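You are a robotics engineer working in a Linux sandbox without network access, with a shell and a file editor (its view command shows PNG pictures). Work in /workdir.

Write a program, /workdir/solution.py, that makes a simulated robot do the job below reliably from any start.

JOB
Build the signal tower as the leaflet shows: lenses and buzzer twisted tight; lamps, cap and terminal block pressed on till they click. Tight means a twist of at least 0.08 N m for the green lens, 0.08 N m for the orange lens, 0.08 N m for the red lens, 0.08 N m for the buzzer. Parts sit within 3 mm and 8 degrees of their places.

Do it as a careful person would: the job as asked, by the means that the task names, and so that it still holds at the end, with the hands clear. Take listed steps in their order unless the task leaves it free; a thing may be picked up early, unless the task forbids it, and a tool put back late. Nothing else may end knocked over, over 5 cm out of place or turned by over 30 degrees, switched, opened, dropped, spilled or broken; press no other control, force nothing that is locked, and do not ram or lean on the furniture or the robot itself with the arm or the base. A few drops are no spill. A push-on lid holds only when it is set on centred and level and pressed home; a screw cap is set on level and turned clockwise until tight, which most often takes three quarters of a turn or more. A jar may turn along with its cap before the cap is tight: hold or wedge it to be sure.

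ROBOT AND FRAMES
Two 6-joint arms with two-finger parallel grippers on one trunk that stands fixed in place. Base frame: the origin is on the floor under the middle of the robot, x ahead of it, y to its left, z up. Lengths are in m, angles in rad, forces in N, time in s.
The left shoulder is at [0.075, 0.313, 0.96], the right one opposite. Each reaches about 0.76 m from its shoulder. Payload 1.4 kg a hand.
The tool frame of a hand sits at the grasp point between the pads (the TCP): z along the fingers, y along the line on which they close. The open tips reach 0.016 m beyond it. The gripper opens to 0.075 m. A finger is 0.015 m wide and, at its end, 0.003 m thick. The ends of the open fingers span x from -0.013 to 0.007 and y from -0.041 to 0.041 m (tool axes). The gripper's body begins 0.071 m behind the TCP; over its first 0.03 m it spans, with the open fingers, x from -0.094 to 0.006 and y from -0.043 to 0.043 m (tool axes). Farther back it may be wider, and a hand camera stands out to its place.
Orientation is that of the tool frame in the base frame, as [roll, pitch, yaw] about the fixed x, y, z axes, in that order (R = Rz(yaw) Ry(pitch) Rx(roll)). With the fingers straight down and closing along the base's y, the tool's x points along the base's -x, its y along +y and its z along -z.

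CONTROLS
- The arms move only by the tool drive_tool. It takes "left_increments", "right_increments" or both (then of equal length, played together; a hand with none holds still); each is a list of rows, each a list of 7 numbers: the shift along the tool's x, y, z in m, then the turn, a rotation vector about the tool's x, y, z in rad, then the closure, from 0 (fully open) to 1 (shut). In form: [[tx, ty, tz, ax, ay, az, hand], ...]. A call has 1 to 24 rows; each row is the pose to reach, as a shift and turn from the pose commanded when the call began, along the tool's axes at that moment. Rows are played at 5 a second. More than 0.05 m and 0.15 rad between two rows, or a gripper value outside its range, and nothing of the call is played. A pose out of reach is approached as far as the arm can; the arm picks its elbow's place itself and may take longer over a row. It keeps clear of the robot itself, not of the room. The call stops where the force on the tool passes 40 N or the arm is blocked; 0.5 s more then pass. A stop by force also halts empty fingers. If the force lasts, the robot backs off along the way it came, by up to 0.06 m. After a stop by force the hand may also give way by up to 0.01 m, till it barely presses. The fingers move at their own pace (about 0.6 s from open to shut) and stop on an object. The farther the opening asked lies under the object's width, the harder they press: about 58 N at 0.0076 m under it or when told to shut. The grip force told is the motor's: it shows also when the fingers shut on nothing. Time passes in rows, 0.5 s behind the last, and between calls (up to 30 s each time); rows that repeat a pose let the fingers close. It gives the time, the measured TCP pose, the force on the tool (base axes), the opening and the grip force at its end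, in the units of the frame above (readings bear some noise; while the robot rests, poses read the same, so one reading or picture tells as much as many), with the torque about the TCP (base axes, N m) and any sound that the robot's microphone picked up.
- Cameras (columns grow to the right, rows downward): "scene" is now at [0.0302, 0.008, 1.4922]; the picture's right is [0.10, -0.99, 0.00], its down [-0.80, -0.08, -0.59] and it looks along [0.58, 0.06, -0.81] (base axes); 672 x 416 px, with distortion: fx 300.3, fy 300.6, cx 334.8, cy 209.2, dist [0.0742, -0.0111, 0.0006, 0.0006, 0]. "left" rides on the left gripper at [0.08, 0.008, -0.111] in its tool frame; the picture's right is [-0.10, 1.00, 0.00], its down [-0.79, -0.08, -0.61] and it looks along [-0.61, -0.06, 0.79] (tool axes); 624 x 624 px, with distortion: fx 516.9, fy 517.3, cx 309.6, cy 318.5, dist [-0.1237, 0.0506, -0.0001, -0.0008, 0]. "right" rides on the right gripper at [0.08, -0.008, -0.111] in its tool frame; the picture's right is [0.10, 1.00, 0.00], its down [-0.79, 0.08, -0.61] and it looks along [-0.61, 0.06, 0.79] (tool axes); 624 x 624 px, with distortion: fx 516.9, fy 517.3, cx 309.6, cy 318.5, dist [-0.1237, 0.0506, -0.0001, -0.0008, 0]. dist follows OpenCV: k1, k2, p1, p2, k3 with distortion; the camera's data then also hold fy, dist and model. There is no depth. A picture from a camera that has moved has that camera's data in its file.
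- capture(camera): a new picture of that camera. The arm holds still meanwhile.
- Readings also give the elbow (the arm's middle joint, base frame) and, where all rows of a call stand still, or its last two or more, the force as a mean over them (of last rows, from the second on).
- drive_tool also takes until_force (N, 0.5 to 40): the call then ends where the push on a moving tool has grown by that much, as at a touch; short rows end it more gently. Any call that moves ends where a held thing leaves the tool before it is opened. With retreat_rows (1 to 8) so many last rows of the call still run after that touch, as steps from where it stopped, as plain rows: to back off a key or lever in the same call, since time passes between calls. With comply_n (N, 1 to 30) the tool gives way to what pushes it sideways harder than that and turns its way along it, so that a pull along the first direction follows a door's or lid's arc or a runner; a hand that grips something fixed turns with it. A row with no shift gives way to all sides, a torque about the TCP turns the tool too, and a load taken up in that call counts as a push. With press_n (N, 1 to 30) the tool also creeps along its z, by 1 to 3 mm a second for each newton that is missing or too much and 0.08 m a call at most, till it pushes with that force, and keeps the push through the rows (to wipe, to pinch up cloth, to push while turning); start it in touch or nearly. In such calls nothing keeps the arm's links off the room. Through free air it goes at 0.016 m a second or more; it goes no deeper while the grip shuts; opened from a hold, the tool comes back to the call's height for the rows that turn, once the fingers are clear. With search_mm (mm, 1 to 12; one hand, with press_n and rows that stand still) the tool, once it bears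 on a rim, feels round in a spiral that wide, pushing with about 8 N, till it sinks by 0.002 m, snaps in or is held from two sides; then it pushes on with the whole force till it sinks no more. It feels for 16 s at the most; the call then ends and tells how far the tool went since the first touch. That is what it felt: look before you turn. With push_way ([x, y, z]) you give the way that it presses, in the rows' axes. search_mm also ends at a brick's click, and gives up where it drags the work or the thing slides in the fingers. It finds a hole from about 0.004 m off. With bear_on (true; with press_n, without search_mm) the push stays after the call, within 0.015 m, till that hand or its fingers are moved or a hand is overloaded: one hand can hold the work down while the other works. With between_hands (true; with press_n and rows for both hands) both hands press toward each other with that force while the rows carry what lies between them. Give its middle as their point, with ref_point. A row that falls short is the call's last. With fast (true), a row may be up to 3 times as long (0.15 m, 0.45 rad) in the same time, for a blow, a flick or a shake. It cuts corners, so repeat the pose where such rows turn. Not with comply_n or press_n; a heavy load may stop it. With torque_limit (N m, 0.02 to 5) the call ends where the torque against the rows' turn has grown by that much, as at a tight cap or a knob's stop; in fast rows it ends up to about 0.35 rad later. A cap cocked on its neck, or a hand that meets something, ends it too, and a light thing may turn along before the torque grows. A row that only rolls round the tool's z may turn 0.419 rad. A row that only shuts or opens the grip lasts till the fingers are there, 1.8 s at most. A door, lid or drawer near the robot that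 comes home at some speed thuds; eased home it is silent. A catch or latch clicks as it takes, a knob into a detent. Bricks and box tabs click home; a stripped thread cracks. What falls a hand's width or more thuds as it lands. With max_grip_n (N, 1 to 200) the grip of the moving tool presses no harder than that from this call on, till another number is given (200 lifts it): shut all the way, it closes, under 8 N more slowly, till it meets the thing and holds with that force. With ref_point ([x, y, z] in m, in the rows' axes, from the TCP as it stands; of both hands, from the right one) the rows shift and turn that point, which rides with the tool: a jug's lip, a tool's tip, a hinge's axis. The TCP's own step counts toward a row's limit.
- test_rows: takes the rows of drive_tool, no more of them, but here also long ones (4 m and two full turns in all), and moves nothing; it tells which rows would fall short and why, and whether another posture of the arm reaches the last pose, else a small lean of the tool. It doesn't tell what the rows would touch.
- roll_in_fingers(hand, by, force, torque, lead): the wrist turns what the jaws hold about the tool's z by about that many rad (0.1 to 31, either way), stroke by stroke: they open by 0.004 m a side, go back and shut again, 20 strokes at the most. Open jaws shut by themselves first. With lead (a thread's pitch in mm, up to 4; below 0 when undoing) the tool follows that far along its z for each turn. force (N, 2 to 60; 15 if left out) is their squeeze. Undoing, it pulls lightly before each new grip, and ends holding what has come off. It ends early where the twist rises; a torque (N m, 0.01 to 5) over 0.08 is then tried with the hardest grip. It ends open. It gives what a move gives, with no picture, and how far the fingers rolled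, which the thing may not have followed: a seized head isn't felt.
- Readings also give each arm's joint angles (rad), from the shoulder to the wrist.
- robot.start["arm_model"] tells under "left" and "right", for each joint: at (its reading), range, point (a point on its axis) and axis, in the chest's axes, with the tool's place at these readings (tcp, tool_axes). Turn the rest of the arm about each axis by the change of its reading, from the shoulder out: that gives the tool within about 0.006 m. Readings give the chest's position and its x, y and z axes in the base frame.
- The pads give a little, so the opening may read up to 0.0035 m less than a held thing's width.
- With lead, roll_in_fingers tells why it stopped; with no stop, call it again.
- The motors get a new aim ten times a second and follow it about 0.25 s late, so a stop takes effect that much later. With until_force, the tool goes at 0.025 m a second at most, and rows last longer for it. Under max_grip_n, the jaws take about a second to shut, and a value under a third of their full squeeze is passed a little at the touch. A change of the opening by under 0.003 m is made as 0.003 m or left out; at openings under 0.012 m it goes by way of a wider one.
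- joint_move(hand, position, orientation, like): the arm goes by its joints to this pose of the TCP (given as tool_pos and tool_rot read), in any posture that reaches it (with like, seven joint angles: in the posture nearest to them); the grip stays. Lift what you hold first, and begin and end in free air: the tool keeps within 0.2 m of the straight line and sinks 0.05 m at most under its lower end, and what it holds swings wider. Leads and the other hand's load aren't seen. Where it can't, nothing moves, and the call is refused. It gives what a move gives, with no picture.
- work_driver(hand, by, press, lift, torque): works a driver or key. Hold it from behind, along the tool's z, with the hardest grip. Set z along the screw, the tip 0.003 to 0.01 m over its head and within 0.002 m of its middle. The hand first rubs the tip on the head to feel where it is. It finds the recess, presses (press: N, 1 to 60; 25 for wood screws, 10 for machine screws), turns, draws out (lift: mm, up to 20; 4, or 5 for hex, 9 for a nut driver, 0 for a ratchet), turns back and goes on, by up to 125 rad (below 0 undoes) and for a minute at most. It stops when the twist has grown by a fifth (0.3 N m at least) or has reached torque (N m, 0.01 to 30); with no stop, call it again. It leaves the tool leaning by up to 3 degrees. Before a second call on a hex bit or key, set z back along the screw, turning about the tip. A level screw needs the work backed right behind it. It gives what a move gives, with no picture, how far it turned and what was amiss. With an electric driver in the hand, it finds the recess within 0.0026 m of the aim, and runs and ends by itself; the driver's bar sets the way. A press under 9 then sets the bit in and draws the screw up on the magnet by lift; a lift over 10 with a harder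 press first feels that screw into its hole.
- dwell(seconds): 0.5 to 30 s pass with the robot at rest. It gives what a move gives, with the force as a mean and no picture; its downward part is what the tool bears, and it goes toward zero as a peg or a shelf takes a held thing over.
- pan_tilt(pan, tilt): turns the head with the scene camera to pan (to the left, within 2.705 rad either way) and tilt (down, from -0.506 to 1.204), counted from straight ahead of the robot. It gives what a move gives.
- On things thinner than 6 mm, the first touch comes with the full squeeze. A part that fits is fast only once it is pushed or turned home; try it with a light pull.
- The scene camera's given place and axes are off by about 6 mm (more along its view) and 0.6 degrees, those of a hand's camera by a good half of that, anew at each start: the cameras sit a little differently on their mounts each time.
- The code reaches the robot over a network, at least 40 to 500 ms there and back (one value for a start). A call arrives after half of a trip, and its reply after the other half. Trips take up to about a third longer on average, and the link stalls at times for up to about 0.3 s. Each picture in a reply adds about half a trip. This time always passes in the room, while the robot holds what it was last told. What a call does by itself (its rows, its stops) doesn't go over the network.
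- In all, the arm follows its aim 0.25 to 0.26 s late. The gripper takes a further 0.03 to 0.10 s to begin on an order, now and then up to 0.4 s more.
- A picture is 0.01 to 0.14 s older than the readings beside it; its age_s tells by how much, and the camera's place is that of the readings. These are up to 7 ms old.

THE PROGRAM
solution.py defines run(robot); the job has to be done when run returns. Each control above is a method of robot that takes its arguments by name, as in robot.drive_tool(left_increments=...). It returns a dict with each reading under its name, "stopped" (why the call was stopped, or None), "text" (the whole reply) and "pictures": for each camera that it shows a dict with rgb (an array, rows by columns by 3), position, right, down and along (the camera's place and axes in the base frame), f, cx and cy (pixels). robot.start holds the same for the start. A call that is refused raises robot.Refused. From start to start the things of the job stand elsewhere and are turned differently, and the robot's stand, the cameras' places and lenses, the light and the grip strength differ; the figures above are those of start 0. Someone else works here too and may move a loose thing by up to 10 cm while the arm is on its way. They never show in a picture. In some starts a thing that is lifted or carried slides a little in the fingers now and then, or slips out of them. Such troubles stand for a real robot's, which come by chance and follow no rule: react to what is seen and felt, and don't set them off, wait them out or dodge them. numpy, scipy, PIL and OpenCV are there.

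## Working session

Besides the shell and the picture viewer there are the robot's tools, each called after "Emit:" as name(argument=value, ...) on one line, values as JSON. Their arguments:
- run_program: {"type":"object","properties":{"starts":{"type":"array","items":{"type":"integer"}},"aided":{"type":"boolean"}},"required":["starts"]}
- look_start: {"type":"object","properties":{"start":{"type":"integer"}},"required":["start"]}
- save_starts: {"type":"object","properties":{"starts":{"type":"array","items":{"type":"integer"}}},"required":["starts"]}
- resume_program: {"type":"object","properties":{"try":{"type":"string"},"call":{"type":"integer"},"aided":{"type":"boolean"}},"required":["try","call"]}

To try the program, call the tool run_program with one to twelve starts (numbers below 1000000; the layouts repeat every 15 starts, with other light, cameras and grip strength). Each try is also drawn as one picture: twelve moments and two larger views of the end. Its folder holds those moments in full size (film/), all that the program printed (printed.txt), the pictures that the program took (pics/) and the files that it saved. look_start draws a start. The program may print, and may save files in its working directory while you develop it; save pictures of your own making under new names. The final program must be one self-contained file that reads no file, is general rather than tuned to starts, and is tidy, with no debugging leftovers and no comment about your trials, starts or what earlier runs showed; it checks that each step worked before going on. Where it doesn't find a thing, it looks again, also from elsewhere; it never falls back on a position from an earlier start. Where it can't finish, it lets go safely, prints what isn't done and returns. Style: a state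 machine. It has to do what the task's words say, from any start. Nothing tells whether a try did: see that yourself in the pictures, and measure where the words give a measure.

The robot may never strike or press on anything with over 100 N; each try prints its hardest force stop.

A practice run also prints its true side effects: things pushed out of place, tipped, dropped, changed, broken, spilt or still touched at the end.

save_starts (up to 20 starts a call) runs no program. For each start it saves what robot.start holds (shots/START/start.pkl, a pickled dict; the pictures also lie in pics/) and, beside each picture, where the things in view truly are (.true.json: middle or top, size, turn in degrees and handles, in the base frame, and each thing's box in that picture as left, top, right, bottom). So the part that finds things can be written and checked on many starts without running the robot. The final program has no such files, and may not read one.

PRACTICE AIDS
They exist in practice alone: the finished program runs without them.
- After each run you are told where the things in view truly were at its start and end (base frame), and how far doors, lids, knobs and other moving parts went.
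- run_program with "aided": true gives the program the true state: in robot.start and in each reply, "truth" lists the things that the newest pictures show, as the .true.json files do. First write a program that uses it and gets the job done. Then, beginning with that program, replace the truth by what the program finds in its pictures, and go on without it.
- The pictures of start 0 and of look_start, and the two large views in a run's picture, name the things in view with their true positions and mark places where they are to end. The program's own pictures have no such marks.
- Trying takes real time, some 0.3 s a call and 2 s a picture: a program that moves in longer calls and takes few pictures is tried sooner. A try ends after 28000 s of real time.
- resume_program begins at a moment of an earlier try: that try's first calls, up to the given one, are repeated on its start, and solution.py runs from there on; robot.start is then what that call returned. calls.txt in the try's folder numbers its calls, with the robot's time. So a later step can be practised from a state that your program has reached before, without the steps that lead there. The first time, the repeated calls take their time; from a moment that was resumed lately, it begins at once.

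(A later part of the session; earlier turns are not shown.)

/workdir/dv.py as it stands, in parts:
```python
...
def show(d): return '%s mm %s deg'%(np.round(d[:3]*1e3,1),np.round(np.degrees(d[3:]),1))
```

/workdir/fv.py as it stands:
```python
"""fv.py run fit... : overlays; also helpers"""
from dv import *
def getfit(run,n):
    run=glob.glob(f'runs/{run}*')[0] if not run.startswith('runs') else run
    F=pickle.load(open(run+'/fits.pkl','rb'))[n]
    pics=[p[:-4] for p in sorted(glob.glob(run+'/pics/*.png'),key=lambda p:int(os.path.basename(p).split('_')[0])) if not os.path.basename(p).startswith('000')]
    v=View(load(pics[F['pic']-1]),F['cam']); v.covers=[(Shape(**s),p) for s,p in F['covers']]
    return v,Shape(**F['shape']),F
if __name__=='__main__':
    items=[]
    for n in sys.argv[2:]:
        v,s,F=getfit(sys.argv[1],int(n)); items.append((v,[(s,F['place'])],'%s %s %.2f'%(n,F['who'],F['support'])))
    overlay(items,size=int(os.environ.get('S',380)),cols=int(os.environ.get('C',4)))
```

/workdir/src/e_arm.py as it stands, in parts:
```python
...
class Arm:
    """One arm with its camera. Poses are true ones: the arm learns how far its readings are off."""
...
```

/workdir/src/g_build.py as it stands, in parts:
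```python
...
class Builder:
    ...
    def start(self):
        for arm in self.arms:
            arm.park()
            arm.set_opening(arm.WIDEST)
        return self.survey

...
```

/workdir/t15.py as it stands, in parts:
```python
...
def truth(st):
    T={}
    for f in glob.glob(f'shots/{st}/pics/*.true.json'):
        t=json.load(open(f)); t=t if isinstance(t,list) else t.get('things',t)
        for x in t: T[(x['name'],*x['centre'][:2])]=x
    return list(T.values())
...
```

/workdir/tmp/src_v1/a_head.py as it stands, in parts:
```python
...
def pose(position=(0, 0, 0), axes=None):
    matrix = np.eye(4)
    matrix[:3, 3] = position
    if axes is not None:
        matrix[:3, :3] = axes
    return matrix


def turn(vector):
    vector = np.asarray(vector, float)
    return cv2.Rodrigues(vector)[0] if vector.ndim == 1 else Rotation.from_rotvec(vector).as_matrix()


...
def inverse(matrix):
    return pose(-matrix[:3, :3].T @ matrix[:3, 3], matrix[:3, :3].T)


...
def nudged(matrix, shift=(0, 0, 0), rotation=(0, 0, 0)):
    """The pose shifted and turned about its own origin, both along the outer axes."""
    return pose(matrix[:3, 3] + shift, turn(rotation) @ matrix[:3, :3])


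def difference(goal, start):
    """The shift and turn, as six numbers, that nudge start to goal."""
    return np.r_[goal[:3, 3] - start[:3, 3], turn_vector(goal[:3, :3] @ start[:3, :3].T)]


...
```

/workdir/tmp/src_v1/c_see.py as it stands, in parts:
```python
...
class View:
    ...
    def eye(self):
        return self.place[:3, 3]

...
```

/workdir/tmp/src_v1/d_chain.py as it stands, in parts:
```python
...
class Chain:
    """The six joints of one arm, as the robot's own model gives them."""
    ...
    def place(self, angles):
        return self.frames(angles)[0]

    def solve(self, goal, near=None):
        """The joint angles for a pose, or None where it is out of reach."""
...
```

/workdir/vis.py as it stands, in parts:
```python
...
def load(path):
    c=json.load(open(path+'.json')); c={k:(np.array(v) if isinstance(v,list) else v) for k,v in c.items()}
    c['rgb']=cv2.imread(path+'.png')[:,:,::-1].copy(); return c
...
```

Emit:
run_program(starts=[0,1,3,4])

```text
start 0: the program ran to its end; ended at 159 s after 80 calls; force stops 0; side effects: none; picture: runs/014_start0/film.png
truly, at the start (base frame, m): tower foot middle [0.528, 0.088, 0.765], turned 159.0 degrees; joint ring middle [0.44, -0.107, 0.769], turned -76.0 degrees; joint ring middle [0.483, -0.278, 0.769], turned -76.0 degrees; joint ring middle [0.517, -0.088, 0.769], turned -76.0 degrees; joint ring middle [0.561, -0.258, 0.769], turned -76.0 degrees; green lamp middle [0.474, 0.488, 0.774], turned -84.0 degrees; green lens middle [0.657, 0.33, 0.781], turned -84.0 degrees; orange lamp middle [0.492, 0.313, 0.774], turned -84.0 degrees; orange lens middle [0.563, 0.409, 0.781], turned -84.0 degrees; red lamp middle [0.483, 0.4, 0.774], turned -84.0 degrees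; red lens middle [0.638, 0.505, 0.781], turned -84.0 degrees; buzzer middle [0.6, -0.067, 0.776], turned -76.0 degrees; tower cap middle [0.643, -0.238, 0.767], turned -76.0 degrees; terminal block middle [0.461, -0.192, 0.765], turned -76.0 degrees; tower fittings board middle [0.539, -0.173, 0.753], turned -76.0 degrees; tower parts board middle [0.563, 0.409, 0.75], turned -84.0 degrees
truly, at the end (base frame, m): tower foot middle [0.528, 0.088, 0.765], turned 159.0 degrees; joint ring middle [0.44, -0.107, 0.769], turned -76.0 degrees; joint ring middle [0.483, -0.278, 0.769], turned -76.0 degrees; joint ring middle [0.517, -0.088, 0.769], turned -76.0 degrees; joint ring middle [0.561, -0.258, 0.769], turned -76.0 degrees; green lamp middle [0.474, 0.488, 0.774], turned -84.0 degrees; green lens middle [0.657, 0.33, 0.781], turned -84.0 degrees; orange lamp middle [0.492, 0.313, 0.774], turned -84.0 degrees; orange lens middle [0.563, 0.409, 0.781], turned -84.0 degrees; red lamp middle [0.483, 0.4, 0.774], turned -84.0 degrees; red lens middle [0.638, 0.505, 0.781], turned -84.0 degrees; buzzer middle [0.6, -0.067, 0.776], turned -76.0 degrees; tower cap middle [0.643, -0.238, 0.767], turned -76.0 degrees; terminal block middle [0.481, 0.112, 0.759], turned -48.0 degrees; tower fittings board middle [0.539, -0.173, 0.753], turned -76.0 degrees; tower parts board middle [0.563, 0.409, 0.75], turned -84.0 degrees
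terminal block: it doesn't show in the fingers
terminal block: the left arm stopped: stopped in row 13 (left hand): the arm was blocked; the commanded pose is now the measured one
terminal block: it isn't fast
Not done: terminal block, joint ring, green lamp, green lens, joint ring, orange lamp, orange lens, joint ring, red lamp, red lens, joint ring, buzzer, cap

start 1: the program ran to its end; ended at 597 s after 286 calls; force stops 0; side effects: none; picture: runs/014_start1/film.png
truly, at the start (base frame, m): tower foot middle [0.527, 0.091, 0.765], turned -75.0 degrees; joint ring middle [0.362, -0.21, 0.769], turned -63.0 degrees; joint ring middle [0.441, -0.367, 0.769], turned -63.0 degrees; joint ring middle [0.433, -0.174, 0.769], turned -63.0 degrees; joint ring middle [0.512, -0.331, 0.769], turned -63.0 degrees; green lamp middle [0.384, 0.463, 0.774], turned -91.0 degrees; green lens middle [0.546, 0.285, 0.781], turned -91.0 degrees; orange lamp middle [0.381, 0.287, 0.774], turned -91.0 degrees; orange lens middle [0.462, 0.374, 0.781], turned -91.0 degrees; red lamp middle [0.382, 0.375, 0.774], turned -91.0 degrees; red lens middle [0.549, 0.46, 0.781], turned -91.0 degrees; buzzer middle [0.509, -0.136, 0.776], turned -63.0 degrees; tower cap middle [0.588, -0.293, 0.767], turned -63.0 degrees; terminal block middle [0.401, -0.288, 0.765], turned -63.0 degrees; tower parts board middle [0.462, 0.374, 0.75], turned -91.0 degrees; tower fittings board middle [0.473, -0.252, 0.753], turned -63.0 degrees
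truly, at the end (base frame, m): tower foot middle [0.527, 0.091, 0.765], turned -75.0 degrees; joint ring middle [0.461, 0.025, 0.749], turned 27.0 degrees; joint ring middle [0.441, -0.367, 0.769], turned -63.0 degrees; joint ring middle [0.527, 0.091, 0.782], turned -49.0 degrees; joint ring middle [0.512, -0.331, 0.769], turned -63.0 degrees; green lamp middle [0.527, 0.091, 0.805], turned -142.0 degrees; green lens middle [0.527, 0.091, 0.807], turned 67.0 degrees; orange lamp middle [0.381, 0.287, 0.774], turned -91.0 degrees; orange lens middle [0.462, 0.374, 0.781], turned -91.0 degrees; red lamp middle [0.382, 0.375, 0.774], turned -91.0 degrees; red lens middle [0.549, 0.46, 0.781], turned -91.0 degrees; buzzer middle [0.509, -0.136, 0.776], turned -63.0 degrees; tower cap middle [0.588, -0.293, 0.767], turned -63.0 degrees; terminal block middle [0.507, 0.032, 0.768], turned -75.0 degrees; tower fittings board middle [0.473, -0.252, 0.753], turned -63.0 degrees; tower parts board middle [0.462, 0.374, 0.75], turned -91.0 degrees
terminal block: the tower isn't where it was
terminal block: the tower isn't where it was
joint ring: a pose is out of reach
joint ring: a pose is out of reach
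joint ring: a pose is out of reach
joint ring: a pose is out of reach
joint ring: a pose is out of reach
joint ring: a pose is out of reach
joint ring: a pose is out of reach
joint ring: a pose is out of reach
Not done: joint ring, orange lamp, orange lens, joint ring, red lamp, red lens, joint ring, buzzer, cap

start 3: the program ran to its end; ended at 104 s after 44 calls; force stops 0; side effects: none; picture: runs/014_start3/film.png
truly, at the start (base frame, m): tower foot middle [0.555, 0.013, 0.765], turned -5.0 degrees; joint ring middle [0.363, -0.243, 0.769], turned -66.0 degrees; joint ring middle [0.433, -0.404, 0.769], turned -66.0 degrees; joint ring middle [0.436, -0.211, 0.769], turned -66.0 degrees; joint ring middle [0.506, -0.373, 0.769], turned -66.0 degrees; green lamp middle [0.463, 0.366, 0.774], turned -85.0 degrees; green lens middle [0.641, 0.204, 0.781], turned -85.0 degrees; orange lamp middle [0.477, 0.19, 0.774], turned -85.0 degrees; red lamp middle [0.47, 0.278, 0.774], turned -85.0 degrees; red lens middle [0.627, 0.379, 0.781], turned -85.0 degrees; buzzer middle [0.514, -0.177, 0.776], turned -66.0 degrees; terminal block middle [0.398, -0.324, 0.765], turned -66.0 degrees; tower fittings board middle [0.471, -0.292, 0.753], turned -66.0 degrees; tower parts board middle [0.549, 0.285, 0.75], turned -85.0 degrees
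truly, at the end (base frame, m): tower foot middle [0.555, 0.013, 0.765], turned -5.0 degrees; joint ring middle [0.363, -0.243, 0.769], turned -66.0 degrees; joint ring middle [0.433, -0.404, 0.769], turned -66.0 degrees; joint ring middle [0.436, -0.211, 0.769], turned -66.0 degrees; joint ring middle [0.506, -0.373, 0.769], turned -66.0 degrees; green lamp middle [0.463, 0.366, 0.774], turned -85.0 degrees; green lens middle [0.641, 0.204, 0.781], turned -85.0 degrees; orange lamp middle [0.477, 0.19, 0.774], turned -85.0 degrees; orange lens middle [0.549, 0.285, 0.781], turned -85.0 degrees; red lamp middle [0.47, 0.278, 0.774], turned -85.0 degrees; red lens middle [0.627, 0.379, 0.781], turned -85.0 degrees; buzzer middle [0.514, -0.177, 0.776], turned -66.0 degrees; tower cap middle [0.584, -0.338, 0.767], turned -66.0 degrees; terminal block middle [0.398, -0.324, 0.765], turned -66.0 degrees; tower fittings board middle [0.471, -0.292, 0.753], turned -66.0 degrees; tower parts board middle [0.549, 0.285, 0.75], turned -85.0 degrees
terminal block: no arm reaches both it and its place
terminal block: no arm reaches both it and its place
terminal block: no arm reaches both it and its place
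terminal block: no arm reaches both it and its place
terminal block: no arm reaches both it and its place
terminal block: no arm reaches both it and its place
terminal block: no arm reaches both it and its place
terminal block: no arm reaches both it and its place
Not done: terminal block, joint ring, green lamp, green lens, joint ring, orange lamp, orange lens, joint ring, red lamp, red lens, joint ring, buzzer, cap

start 4: the program ran to its end; ended at 205 s after 84 calls; force stops 0; side effects: none; picture: runs/014_start4/film.png
truly, at the start (base frame, m): tower foot middle [0.422, 0.141, 0.765], turned 67.0 degrees; joint ring middle [0.407, -0.098, 0.769], turned -107.0 degrees; joint ring middle [0.356, -0.266, 0.769], turned -107.0 degrees; joint ring middle [0.483, -0.121, 0.769], turned -107.0 degrees; joint ring middle [0.433, -0.289, 0.769], turned -107.0 degrees; green lamp middle [0.397, 0.518, 0.774], turned -97.0 degrees; green lens middle [0.54, 0.324, 0.781], turned -97.0 degrees; orange lamp middle [0.376, 0.343, 0.774], turned -97.0 degrees; orange lens middle [0.466, 0.421, 0.781], turned -97.0 degrees; red lamp middle [0.387, 0.431, 0.774], turned -97.0 degrees; red lens middle [0.561, 0.498, 0.781], turned -97.0 degrees; buzzer middle [0.565, -0.145, 0.776], turned -107.0 degrees; tower cap middle [0.514, -0.314, 0.767], turned -107.0 degrees; terminal block middle [0.382, -0.182, 0.765], turned -107.0 degrees; tower fittings board middle [0.458, -0.205, 0.753], turned -107.0 degrees; tower parts board middle [0.466, 0.421, 0.75], turned -97.0 degrees
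truly, at the end (base frame, m): tower foot middle [0.422, 0.141, 0.765], turned 67.0 degrees; joint ring middle [0.407, -0.098, 0.769], turned -107.0 degrees; joint ring middle [0.356, -0.266, 0.769], turned -107.0 degrees; joint ring middle [0.483, -0.121, 0.769], turned -107.0 degrees; joint ring middle [0.433, -0.289, 0.769], turned -107.0 degrees; green lamp middle [0.397, 0.518, 0.774], turned -97.0 degrees; green lens middle [0.54, 0.324, 0.781], turned -97.0 degrees; orange lamp middle [0.376, 0.343, 0.774], turned -97.0 degrees; orange lens middle [0.466, 0.421, 0.781], turned -97.0 degrees; red lamp middle [0.387, 0.431, 0.774], turned -97.0 degrees; red lens middle [0.561, 0.498, 0.781], turned -97.0 degrees; buzzer middle [0.565, -0.145, 0.776], turned -107.0 degrees; tower cap middle [0.514, -0.314, 0.767], turned -107.0 degrees; terminal block middle [0.382, -0.182, 0.765], turned -107.0 degrees; tower fittings board middle [0.458, -0.205, 0.753], turned -107.0 degrees; tower parts board middle [0.466, 0.421, 0.75], turned -97.0 degrees
terminal block: no arm reaches both it and its place
terminal block: no arm reaches both it and its place
terminal block: no arm reaches both it and its place
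terminal block: no arm reaches both it and its place
terminal block: no arm reaches both it and its place
terminal block: no arm reaches both it and its place
terminal block: no arm reaches both it and its place
terminal block: no arm reaches both it and its place
Not done: terminal block, joint ring, green lamp, green lens, joint ring, orange lamp, orange lens, joint ring, red lamp, red lens, joint ring, buzzer, cap
```

```bash
cd /workdir && sed -n '/## choose/,$p' runs/014_start0/dev.txt | cut -c1-190; echo; sed -n '/## choose/,$p' runs/014_start1/dev.txt | cut -c1-170 | head -42
```

```text
## choose 0 terminal block call 30 foot [529.0 89.6]
  plan left 0.65 -0.874 -0.351 part [470.0 -190.0 778.0] 0
## approach 0 terminal block call 30 foot [529.0 89.6]
  fit 10 see_part [-5.6 -4.7 0.9|-1.2 -0.1 -76.3] sup 0.98 sc 0.73 n 135 1.1s
  fit 11 see_part [-2.0 4.6 2.1|-0.1 0.9 0.2] sup 0.83 sc 0.62 n 153 0.2s
  plan left 0.7 -1.33 -0.378 part [464.9 -189.2 778.8] -1.32
## take 0 terminal block call 36 foot [529.0 89.6]
  fit 12 see_part [-0.4 -1.8 -1.3|0.4 0.4 0.2] sup 0.92 sc 0.63 n 167 0.2s
  settle 5 [-1.2 0.2 -3.0|0.0 -0.1 -0.0] trim [-0.4 0.3 -0.1]
    take [-28.6 -330.9 17.3|0.2 0.4 -53.9] F [-0.4, 1.0, -0.5] Tz -0.01 w 0.013 26.9
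## bring 0 terminal block call 46 foot [529.0 89.6]
  fit 13 see_held [1.1 0.8 0.4|-0.6 -2.9 -2.0] sup 0.39 sc 0.36 n 139 0.2s
  fit 14 see_held [-0.8 1.1 0.1|-5.4 1.0 0.0] sup 0.40 sc 0.34 n 152 0.2s
  XX bring 0 terminal block Setback("it doesn't show in the fingers")
## recover 0 terminal block call 50 foot [529.0 89.6]
## survey 0 terminal block call 52 foot [529.0 89.6]
  scene pic 16
## bring 0 terminal block call 54 foot [531.8 89.2]
  fit 15 see_held [2.2 1.3 7.9|-9.0 5.8 -4.0] sup 0.39 sc 0.34 n 180 0.2s
  fit 16 see_held [9.3 10.3 -10.8|3.7 16.2 -1.1] sup 0.60 sc 0.53 n 167 0.2s
  fit 17 see_tower [3.1 0.4 0.1|-0.0 -0.3 -0.0] sup 0.74 sc 0.62 n 308 0.3s
  settle 1 [-0.7 0.9 -3.0|0.1 0.8 -0.0] trim [0.0 0.0 0.0]
## line_up 0 terminal block call 58 foot [533.9 89.0]
  settle 2 [-0.4 -0.2 -0.4|-0.0 0.2 -0.0] trim [-0.3 0.1 -1.9]
  fit 18 see_held [0.2 -0.8 -2.1|1.9 0.4 -0.2] sup 0.71 sc 0.53 n 164 0.2s
  fit 19 see_tower [1.8 0.0 -1.1|-0.4 0.5 -0.0] sup 0.81 sc 0.64 n 210 0.2s
  settle 4 [0.3 0.0 -1.0|0.1 0.5 0.1] trim [2.7 -0.5 2.3]
  fit 20 see_held [0.5 0.4 -3.0|-0.3 1.8 0.2] sup 0.57 sc 0.45 n 182 0.2s
  fit 21 see_tower [-0.7 -0.4 0.2|-0.2 -0.0 0.0] sup 0.71 sc 0.59 n 254 0.2s
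  settle 2 [0.2 -0.0 -0.5|0.1 0.6 0.1] trim [0.9 -1.3 2.0]
  fit 22 see_held [-0.1 0.1 -2.1|0.4 -0.4 0.0] sup 0.66 sc 0.49 n 179 0.2s
  fit 23 see_tower [-0.7 0.6 0.3|-0.1 -0.0 -0.0] sup 0.80 sc 0.66 n 243 0.2s
    line_up [0.4 -0.1 8.2|0.5 0.2 0.0] F [0.5, 2.4, 0.2] Tz -0.05 w 0.013 26.7
## seat 0 terminal block call 69 foot [532.5 89.8]
    seat [-6.3 1.6 -2.7|0.8 1.8 -0.2] F [-0.5, -1.0, 5.5] Tz 0.04 w 0.013 26.7
## press 0 terminal block call 71 foot [532.5 89.8]
    push 18 False [-1.6 -0.2 2.1|0.1 0.4 0.0] F [-0.8, -0.7, -0.8] Tz 0 w 0.013 27.1
    push 25 False [-1.2 0.4 0.5|0.4 0.7 0.2] F [-0.3, 1.1, -0.1] Tz -0.05 w 0.013 27
  !! 74 drive_tool ['stopped in row 13 (left hand): the arm was blocked; the commanded pose is now the measured'] tool [473.4 132.3 793.6] w 0.013
  XX press 0 terminal block Setback('the left arm stopped: stopped in row 13 (left hand): the arm was blocked; the commanded pose is now the measured one')
## recover 0 terminal block call 74 foot [532.5 89.8]
## release 0 terminal block call 74 foot [532.5 89.8]
## check 0 terminal block call 77 foot [532.5 89.8]
  fit 24 check [-1.4 1.9 1.8|-3.5 1.1 0.8] sup 0.79 sc 0.62 n 85 0.1s
  XX check 0 terminal block Setback("it isn't fast")
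## recover 0 terminal block call 78 foot [532.5 89.8]
## give_up 0 terminal block call 78 foot [532.5 89.8]
left off [-0.0, 0.1, -0.3, 0.7, 1.4, 0.8] gain [-0.3, 1.4, 0.3, 0.3, -1.2, 0.4] play 0.00253
right off [0.3, 0.2, -0.4, 0.8, 1.3, 1.7] gain [0.7, 0.7, 0.8, -0.7, -0.7, 0.6] play 0.0022
END done 0

## choose 0 terminal block call 54 foot [541.7 97.1]
  plan right 0.45 0.0286 0.63 part [410.0 -290.0 778.0] 0
## approach 0 terminal block call 54 foot [541.7 97.1]
  fit 18 see_part [28.6 3.1 8.5|0.2 -1.5 -66.0] sup 0.97 sc 0.81 n 120 0.9s
  fit 19 see_part [-2.1 2.8 -0.1|-0.9 0.7 -0.6] sup 0.99 sc 0.75 n 145 0.2s
  plan right 0.45 0.424 0.273 part [422.0 -285.8 778.3] -1.16
## take 0 terminal block call 59 foot [541.7 97.1]
  fit 20 see_part [-0.0 0.9 -0.3|-0.5 0.6 0.5] sup 0.98 sc 0.70 n 151 0.2s
  settle 2 [-0.2 0.2 -0.2|-0.1 -0.2 0.2] trim [-0.8 -0.2 -1.4]
    take [-101.5 -322.6 19.8|0.0 0.3 8.5] F [-0.6, -0.6, -1.6] Tz -0.01 w 0.0335 25.9
## bring 0 terminal block call 66 foot [541.7 97.1]
  fit 21 see_held [1.6 0.7 -0.5|-0.1 -0.7 -0.0] sup 0.82 sc 0.57 n 165 0.2s
  fit 22 see_tower [1.7 -1.7 -0.7|-0.4 0.0 0.0] sup 0.98 sc 0.74 n 322 0.3s
  settle 1 [-0.3 0.1 1.9|0.2 0.1 0.3] trim [0.0 0.0 0.0]
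## line_up 0 terminal block call 70 foot [544.1 96.3]
  settle 2 [-0.5 -0.1 -0.8|0.4 -0.1 0.2] trim [-0.6 -0.6 -3.3]
  fit 23 see_held [0.0 0.4 -0.1|-0.1 0.0 0.3] sup 0.87 sc 0.50 n 160 0.2s
  fit 24 see_tower [1.3 1.1 -0.6|0.1 0.1 -0.0] sup 0.99 sc 0.82 n 172 0.1s
  settle 2 [0.0 -0.3 -0.6|0.1 -0.1 0.1] trim [-0.3 0.0 -1.9]
  fit 25 see_held [-0.2 -0.2 0.1|0.1 0.1 0.2] sup 0.86 sc 0.51 n 162 0.2s
  fit 26 see_tower [0.5 0.7 -0.6|0.0 -0.1 0.0] sup 0.98 sc 0.81 n 184 0.1s
  settle 3 [0.2 0.2 -0.7|0.3 -0.1 0.3] trim [-0.5 0.4 -1.3]
  fit 27 see_held [0.0 -0.0 0.0|0.1 0.1 0.2] sup 0.86 sc 0.50 n 160 0.1s
  fit 28 see_tower [0.2 0.6 -0.4|0.2 -0.1 0.0] sup 0.98 sc 0.80 n 182 0.2s
    line_up [0.2 -0.3 10.3|0.4 -0.0 0.4] F [0.1, 0.4, -0.2] Tz -0.01 w 0.0335 25.9
## seat 0 terminal block call 80 foot [545.3 97.7]
    seat [0.9 -0.3 6.2|-0.1 -0.4 -0.1] F [5.7, 5.6, 2.9] Tz -0.02 w 0.0335 25.9
## press 0 terminal block call 82 foot [545.3 97.7]
  !! 83 drive_tool ['heard: snap'] tool [518.0 37.6 790.4] w 0.0335
    push 18 True [1.8 0.1 -2.1|-0.1 -0.4 -0.1] F [-10.6, -7.8, -1.2] Tz -0.02 w 0.0335 26
    press [1.8 0.1 -2.1|-0.1 -0.4 -0.1] F [-10.6, -7.8, -1.2] Tz -0.02 w 0.0335 26
## release 0 terminal block call 83 foot [545.3 97.7]
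## check 0 terminal block call 86 foot [545.3 97.7]
  fit 29 check [0.6 -1.3 0.8|-0.4 0.5 -0.4] sup 0.90 sc 0.62 n 134 0.2s
## choose 1 joint ring call 87 foot [545.3 97.7]
  plan right 0.65 0.323 0.686 part [443.9 -171.6 772.0] 0
## approach 1 joint ring call 87 foot [545.3 97.7]
  fit 30 see_part [14.3 3.0 3.3|0.9 -1.5 0.0] sup 0.75 sc 0.57 n 307 0.3s
  fit 31 approach [-0.4 -0.1 -0.1|1.5 1.2 -65.6] sup 0.77 sc 0.54 n 155 0.8s
  fit 32 see_part [-0.6 1.6 -0.2|0.4 -0.1 0.0] sup 0.68 sc 0.52 n 379 0.3s
  plan right 0.65 0.425 0.686 part [455.2 -167.9 772.2] -1.15
## take 1 joint ring call 92 foot [545.3 97.7]
```

```bash
cd /workdir && sed -n '1,/## choose/p' runs/014_start1/dev.txt | cut -c1-150; sed -n '/## choose 4/,$p' runs/014_start1/dev.txt | cut -c1-170 | head -42; python3 fv.py 014_start0 12 13 14 16 18 20 22 24
```

```text
## start 0 terminal block call 0 foot [0.0 0.0]
## survey 0 terminal block call 4 foot [0.0 0.0]
  scene pic 1
## calibrate 0 terminal block call 6 foot [539.9 90.6]
  fit 0 find_fingers [-7.0 3.6 2.6|0.5 -0.1 -0.1] sup 0.92 sc 0.81 n 248 0.5s
  fit 1 see_tower [-9.7 -4.6 3.2|-0.8 -1.9 -0.0] sup 0.95 sc 0.69 n 340 0.6s
  fit 2 see_tower [0.3 -1.0 0.9|0.1 -0.9 0.0] sup 0.93 sc 0.66 n 410 0.4s
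  fit 3 see_tower [-1.0 -0.3 -1.3|-0.3 0.2 0.0] sup 0.97 sc 0.70 n 393 0.6s
  fit 4 see_tower [0.4 -0.2 0.3|0.1 0.0 0.0] sup 0.92 sc 0.69 n 428 0.4s
## calibrate 0 terminal block call 18 foot [526.8 91.9]
  fit 5 find_fingers [-0.9 1.6 4.6|0.2 0.1 -0.2] sup 0.94 sc 0.73 n 234 0.2s
  fit 6 see_tower [5.4 -13.2 -10.8|-5.0 0.5 0.0] sup 0.96 sc 0.75 n 312 0.4s
  fit 7 see_tower [-8.8 -6.7 -23.8|-7.3 6.1 -0.0] sup 0.49 sc 0.38 n 334 0.4s
  XX calibrate 0 terminal block Setback("the tower isn't where it was")
## recover 0 terminal block call 24 foot [530.3 94.9]
## survey 0 terminal block call 26 foot [530.3 94.9]
  scene pic 10
## calibrate 0 terminal block call 28 foot [539.9 90.6]
  fit 8 find_fingers [-0.1 -0.0 0.0|-0.0 0.1 -0.1] sup 0.93 sc 0.75 n 228 0.6s
  fit 9 see_tower [-9.1 4.4 0.6|-0.7 1.0 -0.0] sup 0.97 sc 0.74 n 320 0.4s
  fit 10 see_tower [7.0 6.5 4.8|0.1 0.2 -0.0] sup 0.89 sc 0.72 n 381 0.5s
  fit 11 see_tower [-1.0 0.9 -2.2|-0.7 0.4 -0.0] sup 0.93 sc 0.70 n 390 0.4s
  fit 12 see_tower [-16.0 -6.1 1.1|-1.0 3.8 -0.0] sup 0.18 sc 0.12 n 411 0.5s
  XX calibrate 0 terminal block Setback("the tower isn't where it was")
## recover 0 terminal block call 38 foot [541.6 98.4]
## survey 0 terminal block call 40 foot [541.6 98.4]
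  scene pic 16
## calibrate 0 terminal block call 42 foot [539.9 90.6]
  fit 13 find_fingers [0.0 0.0 0.0|0.0 0.0 0.0] sup 0.93 sc 0.76 n 228 0.2s
  fit 14 see_tower [-0.5 5.0 -0.6|-0.2 0.5 0.0] sup 0.95 sc 0.73 n 316 0.5s
  fit 15 see_tower [-5.7 -1.8 -11.3|-1.9 3.1 0.0] sup 0.91 sc 0.72 n 380 0.5s
  fit 16 see_tower [7.6 3.6 0.8|-0.5 0.2 -0.0] sup 0.95 sc 0.71 n 375 0.4s
  fit 17 see_tower [-0.4 0.9 -0.0|-0.4 0.8 0.0] sup 0.92 sc 0.71 n 407 0.5s
## choose 0 terminal block call 54 foot [541.7 97.1]
## choose 4 joint ring call 203 foot [530.7 99.0]
  plan right 0.6 0.282 0.703 part [370.0 -210.0 772.0] 0
## approach 4 joint ring call 203 foot [530.7 99.0]
  fit 58 see_part [15.2 3.3 1.7|0.1 -0.2 -0.0] sup 0.73 sc 0.60 n 309 0.2s
  fit 59 approach [-0.3 -0.1 -0.0|0.1 0.3 -65.2] sup 0.87 sc 0.68 n 162 0.6s
  fit 60 see_part [-0.5 1.3 -0.7|-0.1 0.3 0.0] sup 0.63 sc 0.52 n 353 0.3s
  plan right 0.6 0.433 0.703 part [383.0 -206.0 772.4] -1.14
## take 4 joint ring call 210 foot [530.7 99.0]
  fit 61 see_part [-0.4 0.3 -0.3|-0.0 0.1 -0.0] sup 0.57 sc 0.46 n 421 0.3s
  settle 2 [0.5 0.5 0.5|0.0 -0.1 0.1] trim [-0.4 -0.4 -1.1]
    take [-150.0 -305.3 -27.3|-0.1 0.2 -15.3] F [-0.3, -1.0, -1.4] Tz 0.01 w 0.0552 13.6
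## bring 4 joint ring call 217 foot [530.7 99.0]
  fit 62 see_held [0.2 1.3 -0.3|0.0 0.0 0.0] sup 0.70 sc 0.57 n 386 0.2s
  fit 63 see_tower [12.6 -0.9 0.5|-0.3 0.7 0.0] sup 0.82 sc 0.58 n 763 0.8s
  settle 1 [-0.5 0.6 1.0|-0.1 -0.1 -0.1] trim [0.0 0.0 0.0]
## line_up 4 joint ring call 222 foot [542.4 98.8]
  settle 5 [-0.4 -0.8 -2.9|-0.1 0.1 -0.1] trim [-0.2 0.2 0.7]
  fit 64 see_held [0.3 -0.0 -0.0|-0.1 0.4 -0.0] sup 0.66 sc 0.48 n 405 0.2s
  fit 65 see_tower [1.9 2.2 0.2|-0.2 0.7 0.0] sup 0.77 sc 0.53 n 834 0.5s
  settle 5 [-0.9 -0.3 -3.3|-0.3 0.1 0.2] trim [0.7 0.5 3.6]
  fit 66 see_held [-0.5 -0.3 0.2|0.7 -0.7 0.0] sup 0.69 sc 0.50 n 405 0.2s
  fit 67 see_tower [1.0 0.8 0.4|-0.4 0.6 -0.0] sup 0.77 sc 0.53 n 854 0.4s
  XX line_up 4 joint ring Setback('a pose is out of reach')
## recover 4 joint ring call 234 foot [545.8 101.9]
## survey 4 joint ring call 236 foot [545.8 101.9]
  scene pic 54
## bring 4 joint ring call 238 foot [539.6 91.5]
  fit 68 see_held [0.1 0.2 -0.0|0.3 -0.2 0.0] sup 0.71 sc 0.53 n 397 0.2s
  fit 69 see_tower [5.7 8.0 1.2|-0.2 0.6 0.0] sup 0.79 sc 0.57 n 721 0.7s
  XX bring 4 joint ring Setback('a pose is out of reach')
## recover 4 joint ring call 241 foot [545.3 99.1]
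## survey 4 joint ring call 243 foot [545.3 99.1]
  scene pic 56
## bring 4 joint ring call 245 foot [539.6 91.5]
  fit 70 see_held [0.6 0.6 -0.5|-0.0 -0.5 0.0] sup 0.74 sc 0.54 n 406 0.4s
  fit 71 see_tower [6.3 9.3 0.6|-0.4 0.7 0.0] sup 0.81 sc 0.59 n 701 0.7s
  XX bring 4 joint ring Setback('a pose is out of reach')
## recover 4 joint ring call 248 foot [546.0 100.5]
## survey 4 joint ring call 250 foot [546.0 100.5]
  scene pic 58
## bring 4 joint ring call 252 foot [539.6 91.5]
  fit 72 see_held [-0.3 -0.3 0.2|-0.0 0.1 0.0] sup 0.69 sc 0.53 n 405 0.3s
```

View /workdir/tmp/a.png

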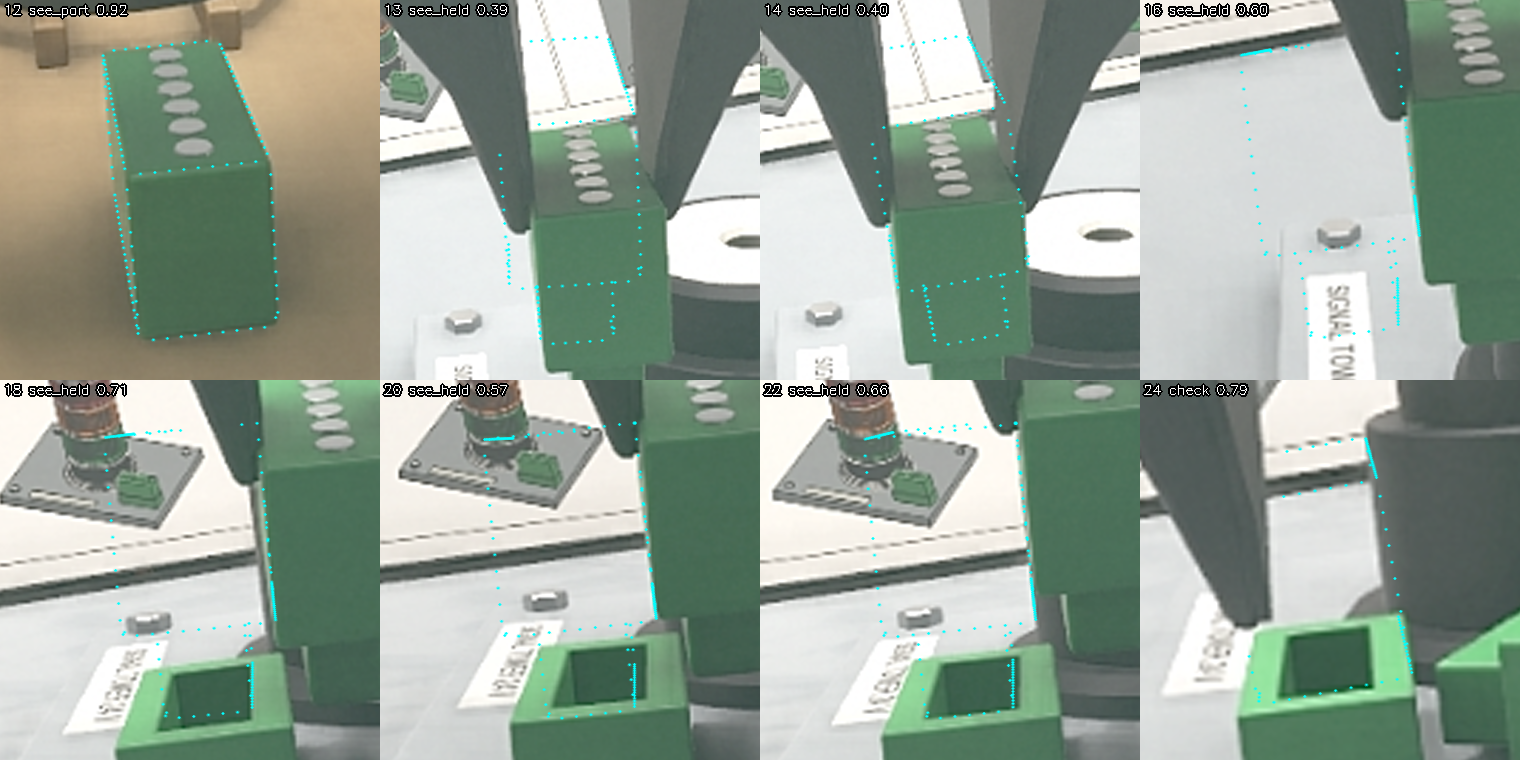

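```bash
cd /workdir && cat > cal.py <<'EOF'
from fv import *
from scipy.optimize import least_squares
class R: pass
def sightings(run,side,layout,minsup=0.7):
    run=glob.glob(f'runs/{run}*')[0]
    FF=pickle.load(open(run+'/fits.pkl','rb'))
    pics=[p[:-4] for p in sorted(glob.glob(run+'/pics/*.png'),key=lambda p:int(os.path.basename(p).split('_')[0])) if not os.path.basename(p).startswith('000')]
    r=R(); r.start=pickle.load(open(f'shots/{layout}/start.pkl','rb')); a=Arm(r,side); m0=a.mount; out=[]; mount=m0
    for F in FF:
        if F['side']!=side: continue
        c=json.load(open(pics[F['pic']-1]+'.json')); ax=np.column_stack([c[k] for k in('right','down','along')]); cam=pose(c['position'],Rotation.from_matrix(ax).as_matrix())
        q=a.chain.solve(cam@inverse(m0))
        if F['who']=='find_fingers': mount=inverse(F['place'])@F['cam']
        elif F['who'] in('see_tower','see_part') and F['support']>minsup: out.append(dict(n=F['n'],q=q,seen=inverse(F['cam'])@F['place'],mount=mount,who=F['who'],z=F['guess'][2,3],place=F['place']))
    return a,out
if __name__=='__main__':
    a,S=sightings('014_start1','right',1); T=np.array([0.527,0.091])
    S=[s for s in S if s['who']=='see_tower']
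    for s in S:
        P=a.chain.place(s['q'])@s['mount']@s['seen']; print(s['n'],np.degrees(s['q']).round(0),((P[:3,3]-[*T,s['z']])*1e3).round(1),np.degrees(P[:2,2]).round(1))
    def res(x,full=False):
        r=[]
        for s in S:
            q=s['q']+x[:6]+x[6:12]*(s['q']-Chain.MIDDLE); P=a.chain.place(q)@s['mount']@s['seen']
            r.append(np.r_[(P[:3,3]-[*T,s['z']])/0.7e-3,P[:2,2]/0.01])
        return np.array(r) if full else np.r_[np.ravel(r),x[:6]/0.1,x[6:12]/0.03]
    x=least_squares(res,np.zeros(12)).x; print(np.degrees(x[:6]),x[6:]*100); print(res(x,True)*[.7,.7,.7,.57,.57])
EOF
python3 cal.py; tail -3 runs/014_start1/dev.txt
```

```text
6 [40. 53. 55. 43. 90.  0.] [  4.4 -12.2 -10.8] [0.4 5.1]
9 [39. 58. 47. 48. 93. -1.] [  3.8 -11.3 -10.7] [0.8 4.9]
10 [ 37.  70.  32.  54.  79. -27.] [10.9 -5.6 -8.6] [0.4 4.2]
11 [ 42.  76.  17.  60. 103.  19.] [10.5 -7.4 -6.2] [0.6 5.7]
14 [39. 57. 49. 49. 90. -7.] [  4.  -10.8 -10.9] [0.5 4.7]
15 [ 36.  71.  29.  54.  77. -32.] [  5.9 -11.6 -18. ] [1.6 5.1]
16 [ 42.  69.  34.  52. 103.  18.] [ 7.6 -8.1 -7.3] [1.  5.7]
17 [39. 69. 35. 48. 90. -7.] [10.  -8.1 -8.2] [0.5 4.9]
22 [37. 63. 43. 53. 99. 13.] [  1.7 -10.4 -11.8] [1.2 5.1]
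24 [ 38.  64.  50.  45. 100.  15.] [  2.4  -5.9 -12.7] [1.6 4.9]
26 [ 38.  65.  48.  46. 100.  16.] [  2.5  -5.5 -12.6] [1.6 5. ]
28 [ 38.  66.  47.  47. 100.  16.] [  2.3  -5.3 -12.5] [1.6 5. ]
35 [39. 64. 49. 33. 90. -7.] [ 7.7 -8.2 -9.8] [0.4 5.3]
37 [40. 64. 53. 29. 91. -7.] [ 7.6 -6.2 -9.6] [0.7 5.6]
39 [40. 64. 52. 30. 91. -6.] [ 7.8 -6.5 -9.4] [0.8 5.6]
63 [40. 64. 39. 46. 90. -6.] [ 9.3 -6.7 -8.1] [0.6 5.4]
65 [39. 69. 33. 47. 90. -7.] [11.  -4.  -7.6] [0.6 5.2]
67 [39. 71. 30. 48. 90. -7.] [13.1 -3.6 -7.2] [0.5 5.3]
69 [39. 67. 34. 49. 90. -7.] [10.1 -5.8 -8.2] [0.7 5.3]
71 [39. 68. 30. 51. 90. -7.] [11.  -4.1 -7.8] [0.8 5.3]
73 [39. 69. 29. 53. 90. -7.] [11.2 -3.5 -7.5] [0.8 5.3]
75 [39. 69. 28. 53. 90. -7.] [11.5 -3.6 -7.5] [0.8 5.3]
77 [39. 69. 29. 52. 90. -7.] [10.9 -4.3 -7.5] [0.8 5.3]
79 [39. 69. 30. 52. 90. -7.] [11.6 -3.8 -7.6] [0.8 5.3]
81 [39. 69. 31. 51. 90. -7.] [12.  -3.  -7.6] [0.7 5.3]
[-1.26 -4.49  5.91 -6.2  -2.62  2.78] [ 3.16 -3.82 -7.4   0.37  6.21  9.32]
[[-5.21 -1.67 -0.96  0.62  0.51]
 [-4.61 -2.16 -1.53  0.99  0.69]
 [ 2.01  2.19  0.74  0.85  0.76]
 [ 4.08  2.28 -2.26  1.86  1.69]
 [-4.87 -1.7  -1.38  0.66  0.54]
 [-2.87 -2.89 -9.49  1.9   1.78]
 [ 0.56 -0.59  0.16  1.49  1.1 ]
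 [ 1.47 -0.83  0.71  1.15  1.13]
 [-2.39 -2.55 -0.58  1.12  0.61]
 [-0.11 -1.    3.48  0.94 -0.05]
 [ 0.04 -0.54  3.08  1.01  0.11]
 [-0.18 -0.34  2.95  1.07  0.11]
 [-0.76 -1.26  3.59  0.36  0.94]
 [-0.55  0.03  5.67  0.47  1.  ]
 [-0.34 -0.27  5.55  0.54  1.04]
 [-0.25 -0.32 -0.49  1.24  1.52]
 [ 2.55  1.68  0.52  1.34  1.53]
 [ 4.78  2.17  0.43  1.4   1.69]
 [ 1.2   0.7  -0.87  1.49  1.62]
 [ 2.44  2.39 -0.94  1.66  1.74]
 [ 2.6   3.11 -1.01  1.77  1.77]
 [ 3.    2.99 -1.02  1.78  1.75]
 [ 2.37  2.21 -0.91  1.73  1.76]
 [ 3.    2.67 -0.93  1.7   1.71]
 [ 3.41  3.24 -0.61  1.6   1.67]]
left off [-1.3, 1.5, -2.5, 3.0, -1.3, -1.9] gain [-2.2, 0.5, -0.2, -1.3, -0.5, 0.5] play 0.00158
right off [-0.4, -0.5, -0.2, -3.1, -0.7, 5.7] gain [0.8, 0.3, -1.1, -0.5, -0.4, 0.6] play 0.00185
END done 4
```

```bash
cd /workdir && cat > t18.py <<'EOF'
from cal import *
a,S=sightings('014_start1','right',1); T=np.array([0.527,0.091])
S=[s for s in S if s['who']=='see_tower' and s['n']!=15 and s['n']<72]
print(a.chain.points.round(3),a.chain.axes.round(2),np.degrees(a.chain.rest).round(0),np.degrees(a.chain.low),np.degrees(a.chain.high),sep='\n')
r=pickle.load(open('shots/1/start.pkl','rb')); print('model miss',show(difference(a.chain.place(np.array(r['right_joint angles'])[a.chain.joints]),a.read_pose)))
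def fit(tag,sig):
    sig=np.array(sig)+1e-7
    def res(x,full=False):
        r=[]
        for s in S:
            q=s['q']+x[:6]+x[6:12]*(s['q']-Chain.MIDDLE); P=nudged(np.eye(4),x[18:21],x[21:24])@pose(-a.chain.points[0])@a.chain.place(q)@pose(x[12:15],turn(x[15:18]))@s['mount']@s['seen']
            r.append(np.r_[(P[:3,3]+a.chain.points[0]-[*T,s['z']])/0.7e-3,P[:2,2]/0.006])
        return np.array(r) if full else np.r_[np.ravel(r),x/sig]
    x=least_squares(res,np.zeros(24),x_scale=sig).x; R=res(x,True)*[.7,.7,.7,.34,.34]
    print(tag,'off',np.degrees(x[:6]).round(1),'gain',(x[6:12]*100).round(1),'mount',show(x[12:18]),'base',show(x[18:]),'rms',R.std(0).round(2),R.mean(0).round(2)); return R
z=[0]*6
fit('off',[.1]*6+[.03]*6+z+z)
fit('mount',[.1]*6+[.03]*6+[.01]*3+[.05]*3+z)
fit('base',[.1]*6+[.03]*6+z+[.01]*3+[.05]*3)
R=fit('all',[.1]*6+[.03]*6+[.01]*3+[.05]*3+[.01]*3+[.05]*3)
for s,r in zip(S,R): print(s['n'],r.round(1))
EOF
python3 t18.py
```

```text
[[ 0.06 -0.3   0.92]
 [ 0.08 -0.31  0.96]
 [ 0.1  -0.32  1.22]
 [ 0.33 -0.44  1.21]
 [ 0.36 -0.46  1.13]
 [ 0.33 -0.44  1.1 ]]
[[ 0.    0.    1.  ]
 [ 0.46  0.89  0.  ]
 [ 0.46  0.89  0.  ]
 [ 0.46  0.89  0.  ]
 [-0.89  0.46 -0.01]
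 [ 0.   -0.01 -1.  ]]
[-27.   6. 101.  72.  90. -27.]
[-148.  -88.    2.  -88.    2. -118.]
[173. 118. 175.  88. 178. 118.]
model miss [-0.4  0.2 -0.3] mm [0.1 0.1 0. ] deg
off off [ 0.1 -5.9  8.7 -9.  -1.1  4.9] gain [ 0.5 -1.9 -6.5  2.   1.3  2.7] mount [ 0. -0. -0.] mm [ 0. -0.  0.] deg base [-0. -0. -0.] mm [ 0. -0.  0.] deg rms [2.63 1.94 2.47 0.48 0.49] [0.49 0.41 0.15 0.5  0.47]
mount off [ 0.1  1.1 -1.6  1.2 -2.   3.3] gain [-0.1 -0.7 -1.4  2.8 -5.6 14.8] mount [ -8.8   0.3 -11.4] mm [ 0.1 -5.9  0.8] deg base [-0. -0. -0.] mm [0. 0. 0.] deg rms [1.19 0.82 0.82 0.3  0.39] [0.12 0.1  0.   0.02 0.08]
base off [ 0.8  3.3 -5.8 -1.8 -1.7  4.3] gain [-2.1 -1.5 -1.7 -0.7  0.7  0.8] mount [ 0.  0. -0.] mm [ 0. -0. -0.] deg base [-20.1 -16.5   8.4] mm [-0.4  0.2  0.2] deg rms [0.64 0.67 0.41 0.2  0.2 ] [ 0.01  0.   -0.   -0.02 -0.01]
all off [ 0.6  3.1 -5.4 -1.2 -1.7  3.4] gain [-1.9 -1.5 -1.5  0.1 -1.2  3.8] mount [-2.8  1.3 -2. ] mm [ 0.1 -1.4  0.8] deg base [-17.4 -14.3  10.4] mm [-0.5  0.7  0.2] deg rms [0.65 0.67 0.3  0.17 0.18] [ 0.    0.   -0.   -0.02 -0.01]
6 [-0.   0.4  0.4 -0.2 -0. ]
9 [-1.   0.2 -0.2 -0.  -0.2]
10 [ 0.7 -0.9  0.1  0.1 -0.3]
11 [-0.3 -0.7 -0.2 -0.3  0.2]
14 [-0.7  0.3  0.  -0.2 -0.3]
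16 [-0.4 -0.6  0.2 -0.1  0.2]
17 [ 0.4 -1.7 -0.  -0.1 -0.2]
22 [-0.3 -0.7 -0.4 -0.3  0. ]
24 [ 0.6  0.3 -0.3 -0.2 -0.3]
26 [ 0.4  0.6 -0.5 -0.1 -0.2]
28 [ 0.   0.7 -0.5 -0.1 -0.2]
35 [-0.8 -0.3 -0.4 -0.1 -0.1]
37 [-0.5  0.7  0.3  0.2  0.1]
39 [-0.5  0.3  0.3  0.2  0.1]
63 [-0.4 -0.3 -0.1  0.2  0.2]
65 [0.3 0.2 0.4 0.1 0.1]
67 [1.8 0.1 0.5 0.1 0.2]
69 [0.2 0.2 0.  0.2 0.2]
71 [0.7 1.2 0.2 0.3 0.2]
```

```bash
cd /workdir && cat > t18.py <<'EOF'
from cal import *
from t15 import truth
def data(run,side,layout,maxn=999):
    a,S=sightings(run,side,layout,0.6); TT=truth(layout); out=[]
    for s in S:
        t=min((t for t in TT if 'board' not in t['name'] and('foot' in t['name'])==(s['who']=='see_tower')),key=lambda t:np.linalg.norm(s['place'][:2,3]-t['centre'][:2]))
        s['T']=np.r_[t['centre'][:2],s['z']]; s['w']=0.006 if t['size'][0]>0.05 else 0.02
        if s['n']<maxn: out.append(s)
    return a,out
def fit(a,S,tag,sig,show_=True):
    sig=np.array(sig)+1e-7
    def res(x,full=False):
        r=[]
        for s in S:
            q=s['q']+x[:6]+x[6:12]*(s['q']-Chain.MIDDLE); P=nudged(np.eye(4),x[18:21],x[21:24])@pose(-a.chain.points[0])@a.chain.place(q)@pose(x[12:15],turn(x[15:18]))@s['mount']@s['seen']
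            r.append(np.r_[(P[:3,3]+a.chain.points[0]-s['T'])/0.7e-3,P[:2,2]/s['w']])
        return np.array(r) if full else np.r_[np.ravel(r),x/sig]
    x=least_squares(res,np.zeros(24),x_scale=sig,loss='soft_l1',max_nfev=25).x; R=res(x,True)*[.7,.7,.7,.34,.34]
    print(tag.ljust(6),'off',np.degrees(x[:6]).round(1),'gain',(x[6:12]*100).round(0),'m',(x[12:15]*1e3).round(0),np.degrees(x[15:18]).round(1),'b',(x[18:21]*1e3).round(0),'mad',np.abs(R).mean(0).round(2)); return R
z=[0]*6
if __name__=='__main__':
  for run,side,lay,mx in (('014_start1','right',1,72),('014_start1','left',1,72),('012','right',0,999),('012','left',0,999)):
    a,S=data(run,side,lay,mx); print(run,side,len(S))
    fit(a,S,'off',[.1]*6+[.03]*6+z+z)
    fit(a,S,'base',[.1]*6+[.03]*6+z+[.02]*3+[0]*3)
    fit(a,S,'base0g',[.1]*6+[0]*6+z+[.02]*3+[0]*3)
    fit(a,S,'all',[.1]*6+[.03]*6+[.01]*3+[.02]*3+[.02]*3+[0]*3)
EOF
python3 t18.py
```

```text
014_start1 right 28
off    off [-1.5 -5.   7.3 -5.8 -2.4  2.9] gain [ 4. -1. -4. -3.  3.  1.] m [ 0. -0. -0.] [-0. -0.  0.] b [-0. -0. -0.] mad [2.78 1.79 1.25 0.79 0.48]
base   off [-0.4  1.2 -2.4 -2.8 -1.8  4.1] gain [-1.  1.  1.  1.  2.  3.] m [ 0. -0. -0.] [ 0. -0.  0.] b [-25.  -5.   3.] mad [1.09 0.73 1.   0.19 0.18]
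base0g off [-1.6  1.7 -2.8 -2.7 -2.   3.8] gain [-0.  0. -0.  0.  0.  0.] m [-0.  0. -0.] [ 0. -0. -0.] b [-29.  -0.   4.] mad [1.22 0.95 0.98 0.21 0.16]
all    off [-0.8  1.4 -2.4 -2.5 -1.9  4.3] gain [-1.  1.  1.  1.  1.  4.] m [-3. -3. -8.] [ 0.3 -0.6  0.2] b [-24.  -0.  -4.] mad [0.99 0.72 0.98 0.19 0.13]
014_start1 left 13
off    off [-0.3  1.4 -2.4  3.3 -1.3 -2.2] gain [-2.  3.  2. -2.  1.  2.] m [-0.  0.  0.] [ 0.  0. -0.] b [ 0. -0.  0.] mad [0.38 0.32 0.52 0.45 0.29]
base   off [-0.6 -0.9  1.2  2.  -1.3 -2.2] gain [ 0.  3. -0. -2.  1.  1.] m [-0.  0.  0.] [ 0.  0. -0.] b [11. -1. -1.] mad [0.34 0.4  0.37 0.38 0.26]
base0g off [-0.3  0.8  1.9 -0.6 -1.4 -2.5] gain [-0.  0. -0.  0.  0.  0.] m [ 0. -0. -0.] [-0. -0.  0.] b [10.  1. 13.] mad [0.44 0.46 0.64 0.44 0.26]
all    off [-0.4 -0.7  1.2  1.6 -1.1 -2.2] gain [-1.  2. -0. -1. -0.  1.] m [-4.  1. -5.] [0.3 0.1 0.1] b [ 7. -2. -6.] mad [0.23 0.33 0.43 0.36 0.22]
012 right 13
off    off [ 0.4 -0.9  1.3 -0.7  1.2  1.7] gain [-0.  1. -0.  0.  1.  2.] m [-0.  0. -0.] [-0.  0. -0.] b [0. 0. 0.] mad [0.43 0.67 0.23 0.13 0.19]
base   off [-0.2 -0.6  1.1 -0.8  1.2  1.7] gain [ 0.  0. -1.  0.  1.  2.] m [-0.  0.  0.] [-0.  0. -0.] b [-3.  3.  1.] mad [0.41 0.66 0.22 0.13 0.18]
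base0g off [-0.1  0.9 -0.2 -0.6  1.1  1.5] gain [-0.  0. -0.  0.  0.  0.] m [-0.  0.  0.] [ 0. -0. -0.] b [-5.  2.  7.] mad [0.43 0.74 0.28 0.2  0.24]
all    off [-0.3 -0.6  1.1 -0.7  1.2  1.6] gain [ 0.  0. -1.  0. -0.  2.] m [-3.  1. -3.] [-0.1 -0.1  0.1] b [-3.  3. -3.] mad [0.39 0.67 0.24 0.12 0.17]
012 left 47
off    off [ 0.7  0.3 -0.8  1.5  2.   1.4] gain [-1.  0.  0. -1.  2.  3.] m [-0.  0.  0.] [-0.  0. -0.] b [ 0. -0.  0.] mad [0.62 0.58 0.62 0.29 0.25]
base   off [ 0.6 -0.7  0.   1.7  2.   1.5] gain [-0.  1. -0. -2.  2.  3.] m [-0.  0.  0.] [-0.  0. -0.] b [ 3. -1. -4.] mad [0.58 0.57 0.64 0.29 0.25]
base0g off [ 0.6 -0.4  0.8  0.4  2.   1.3] gain [-0.  0. -0. -0.  0. -0.] m [-0.  0.  0.] [-0. -0. -0.] b [ 4. -0.  1.] mad [0.51 0.73 0.68 0.37 0.29]
all    off [ 0.6 -0.7  0.   2.3  1.5  1.6] gain [-1.  1. -0. -3. -3.  2.] m [-1.  1.  8.] [-0.5 -0.4 -0.1] b [1. 0. 3.] mad [0.51 0.51 0.61 0.26 0.21]
```

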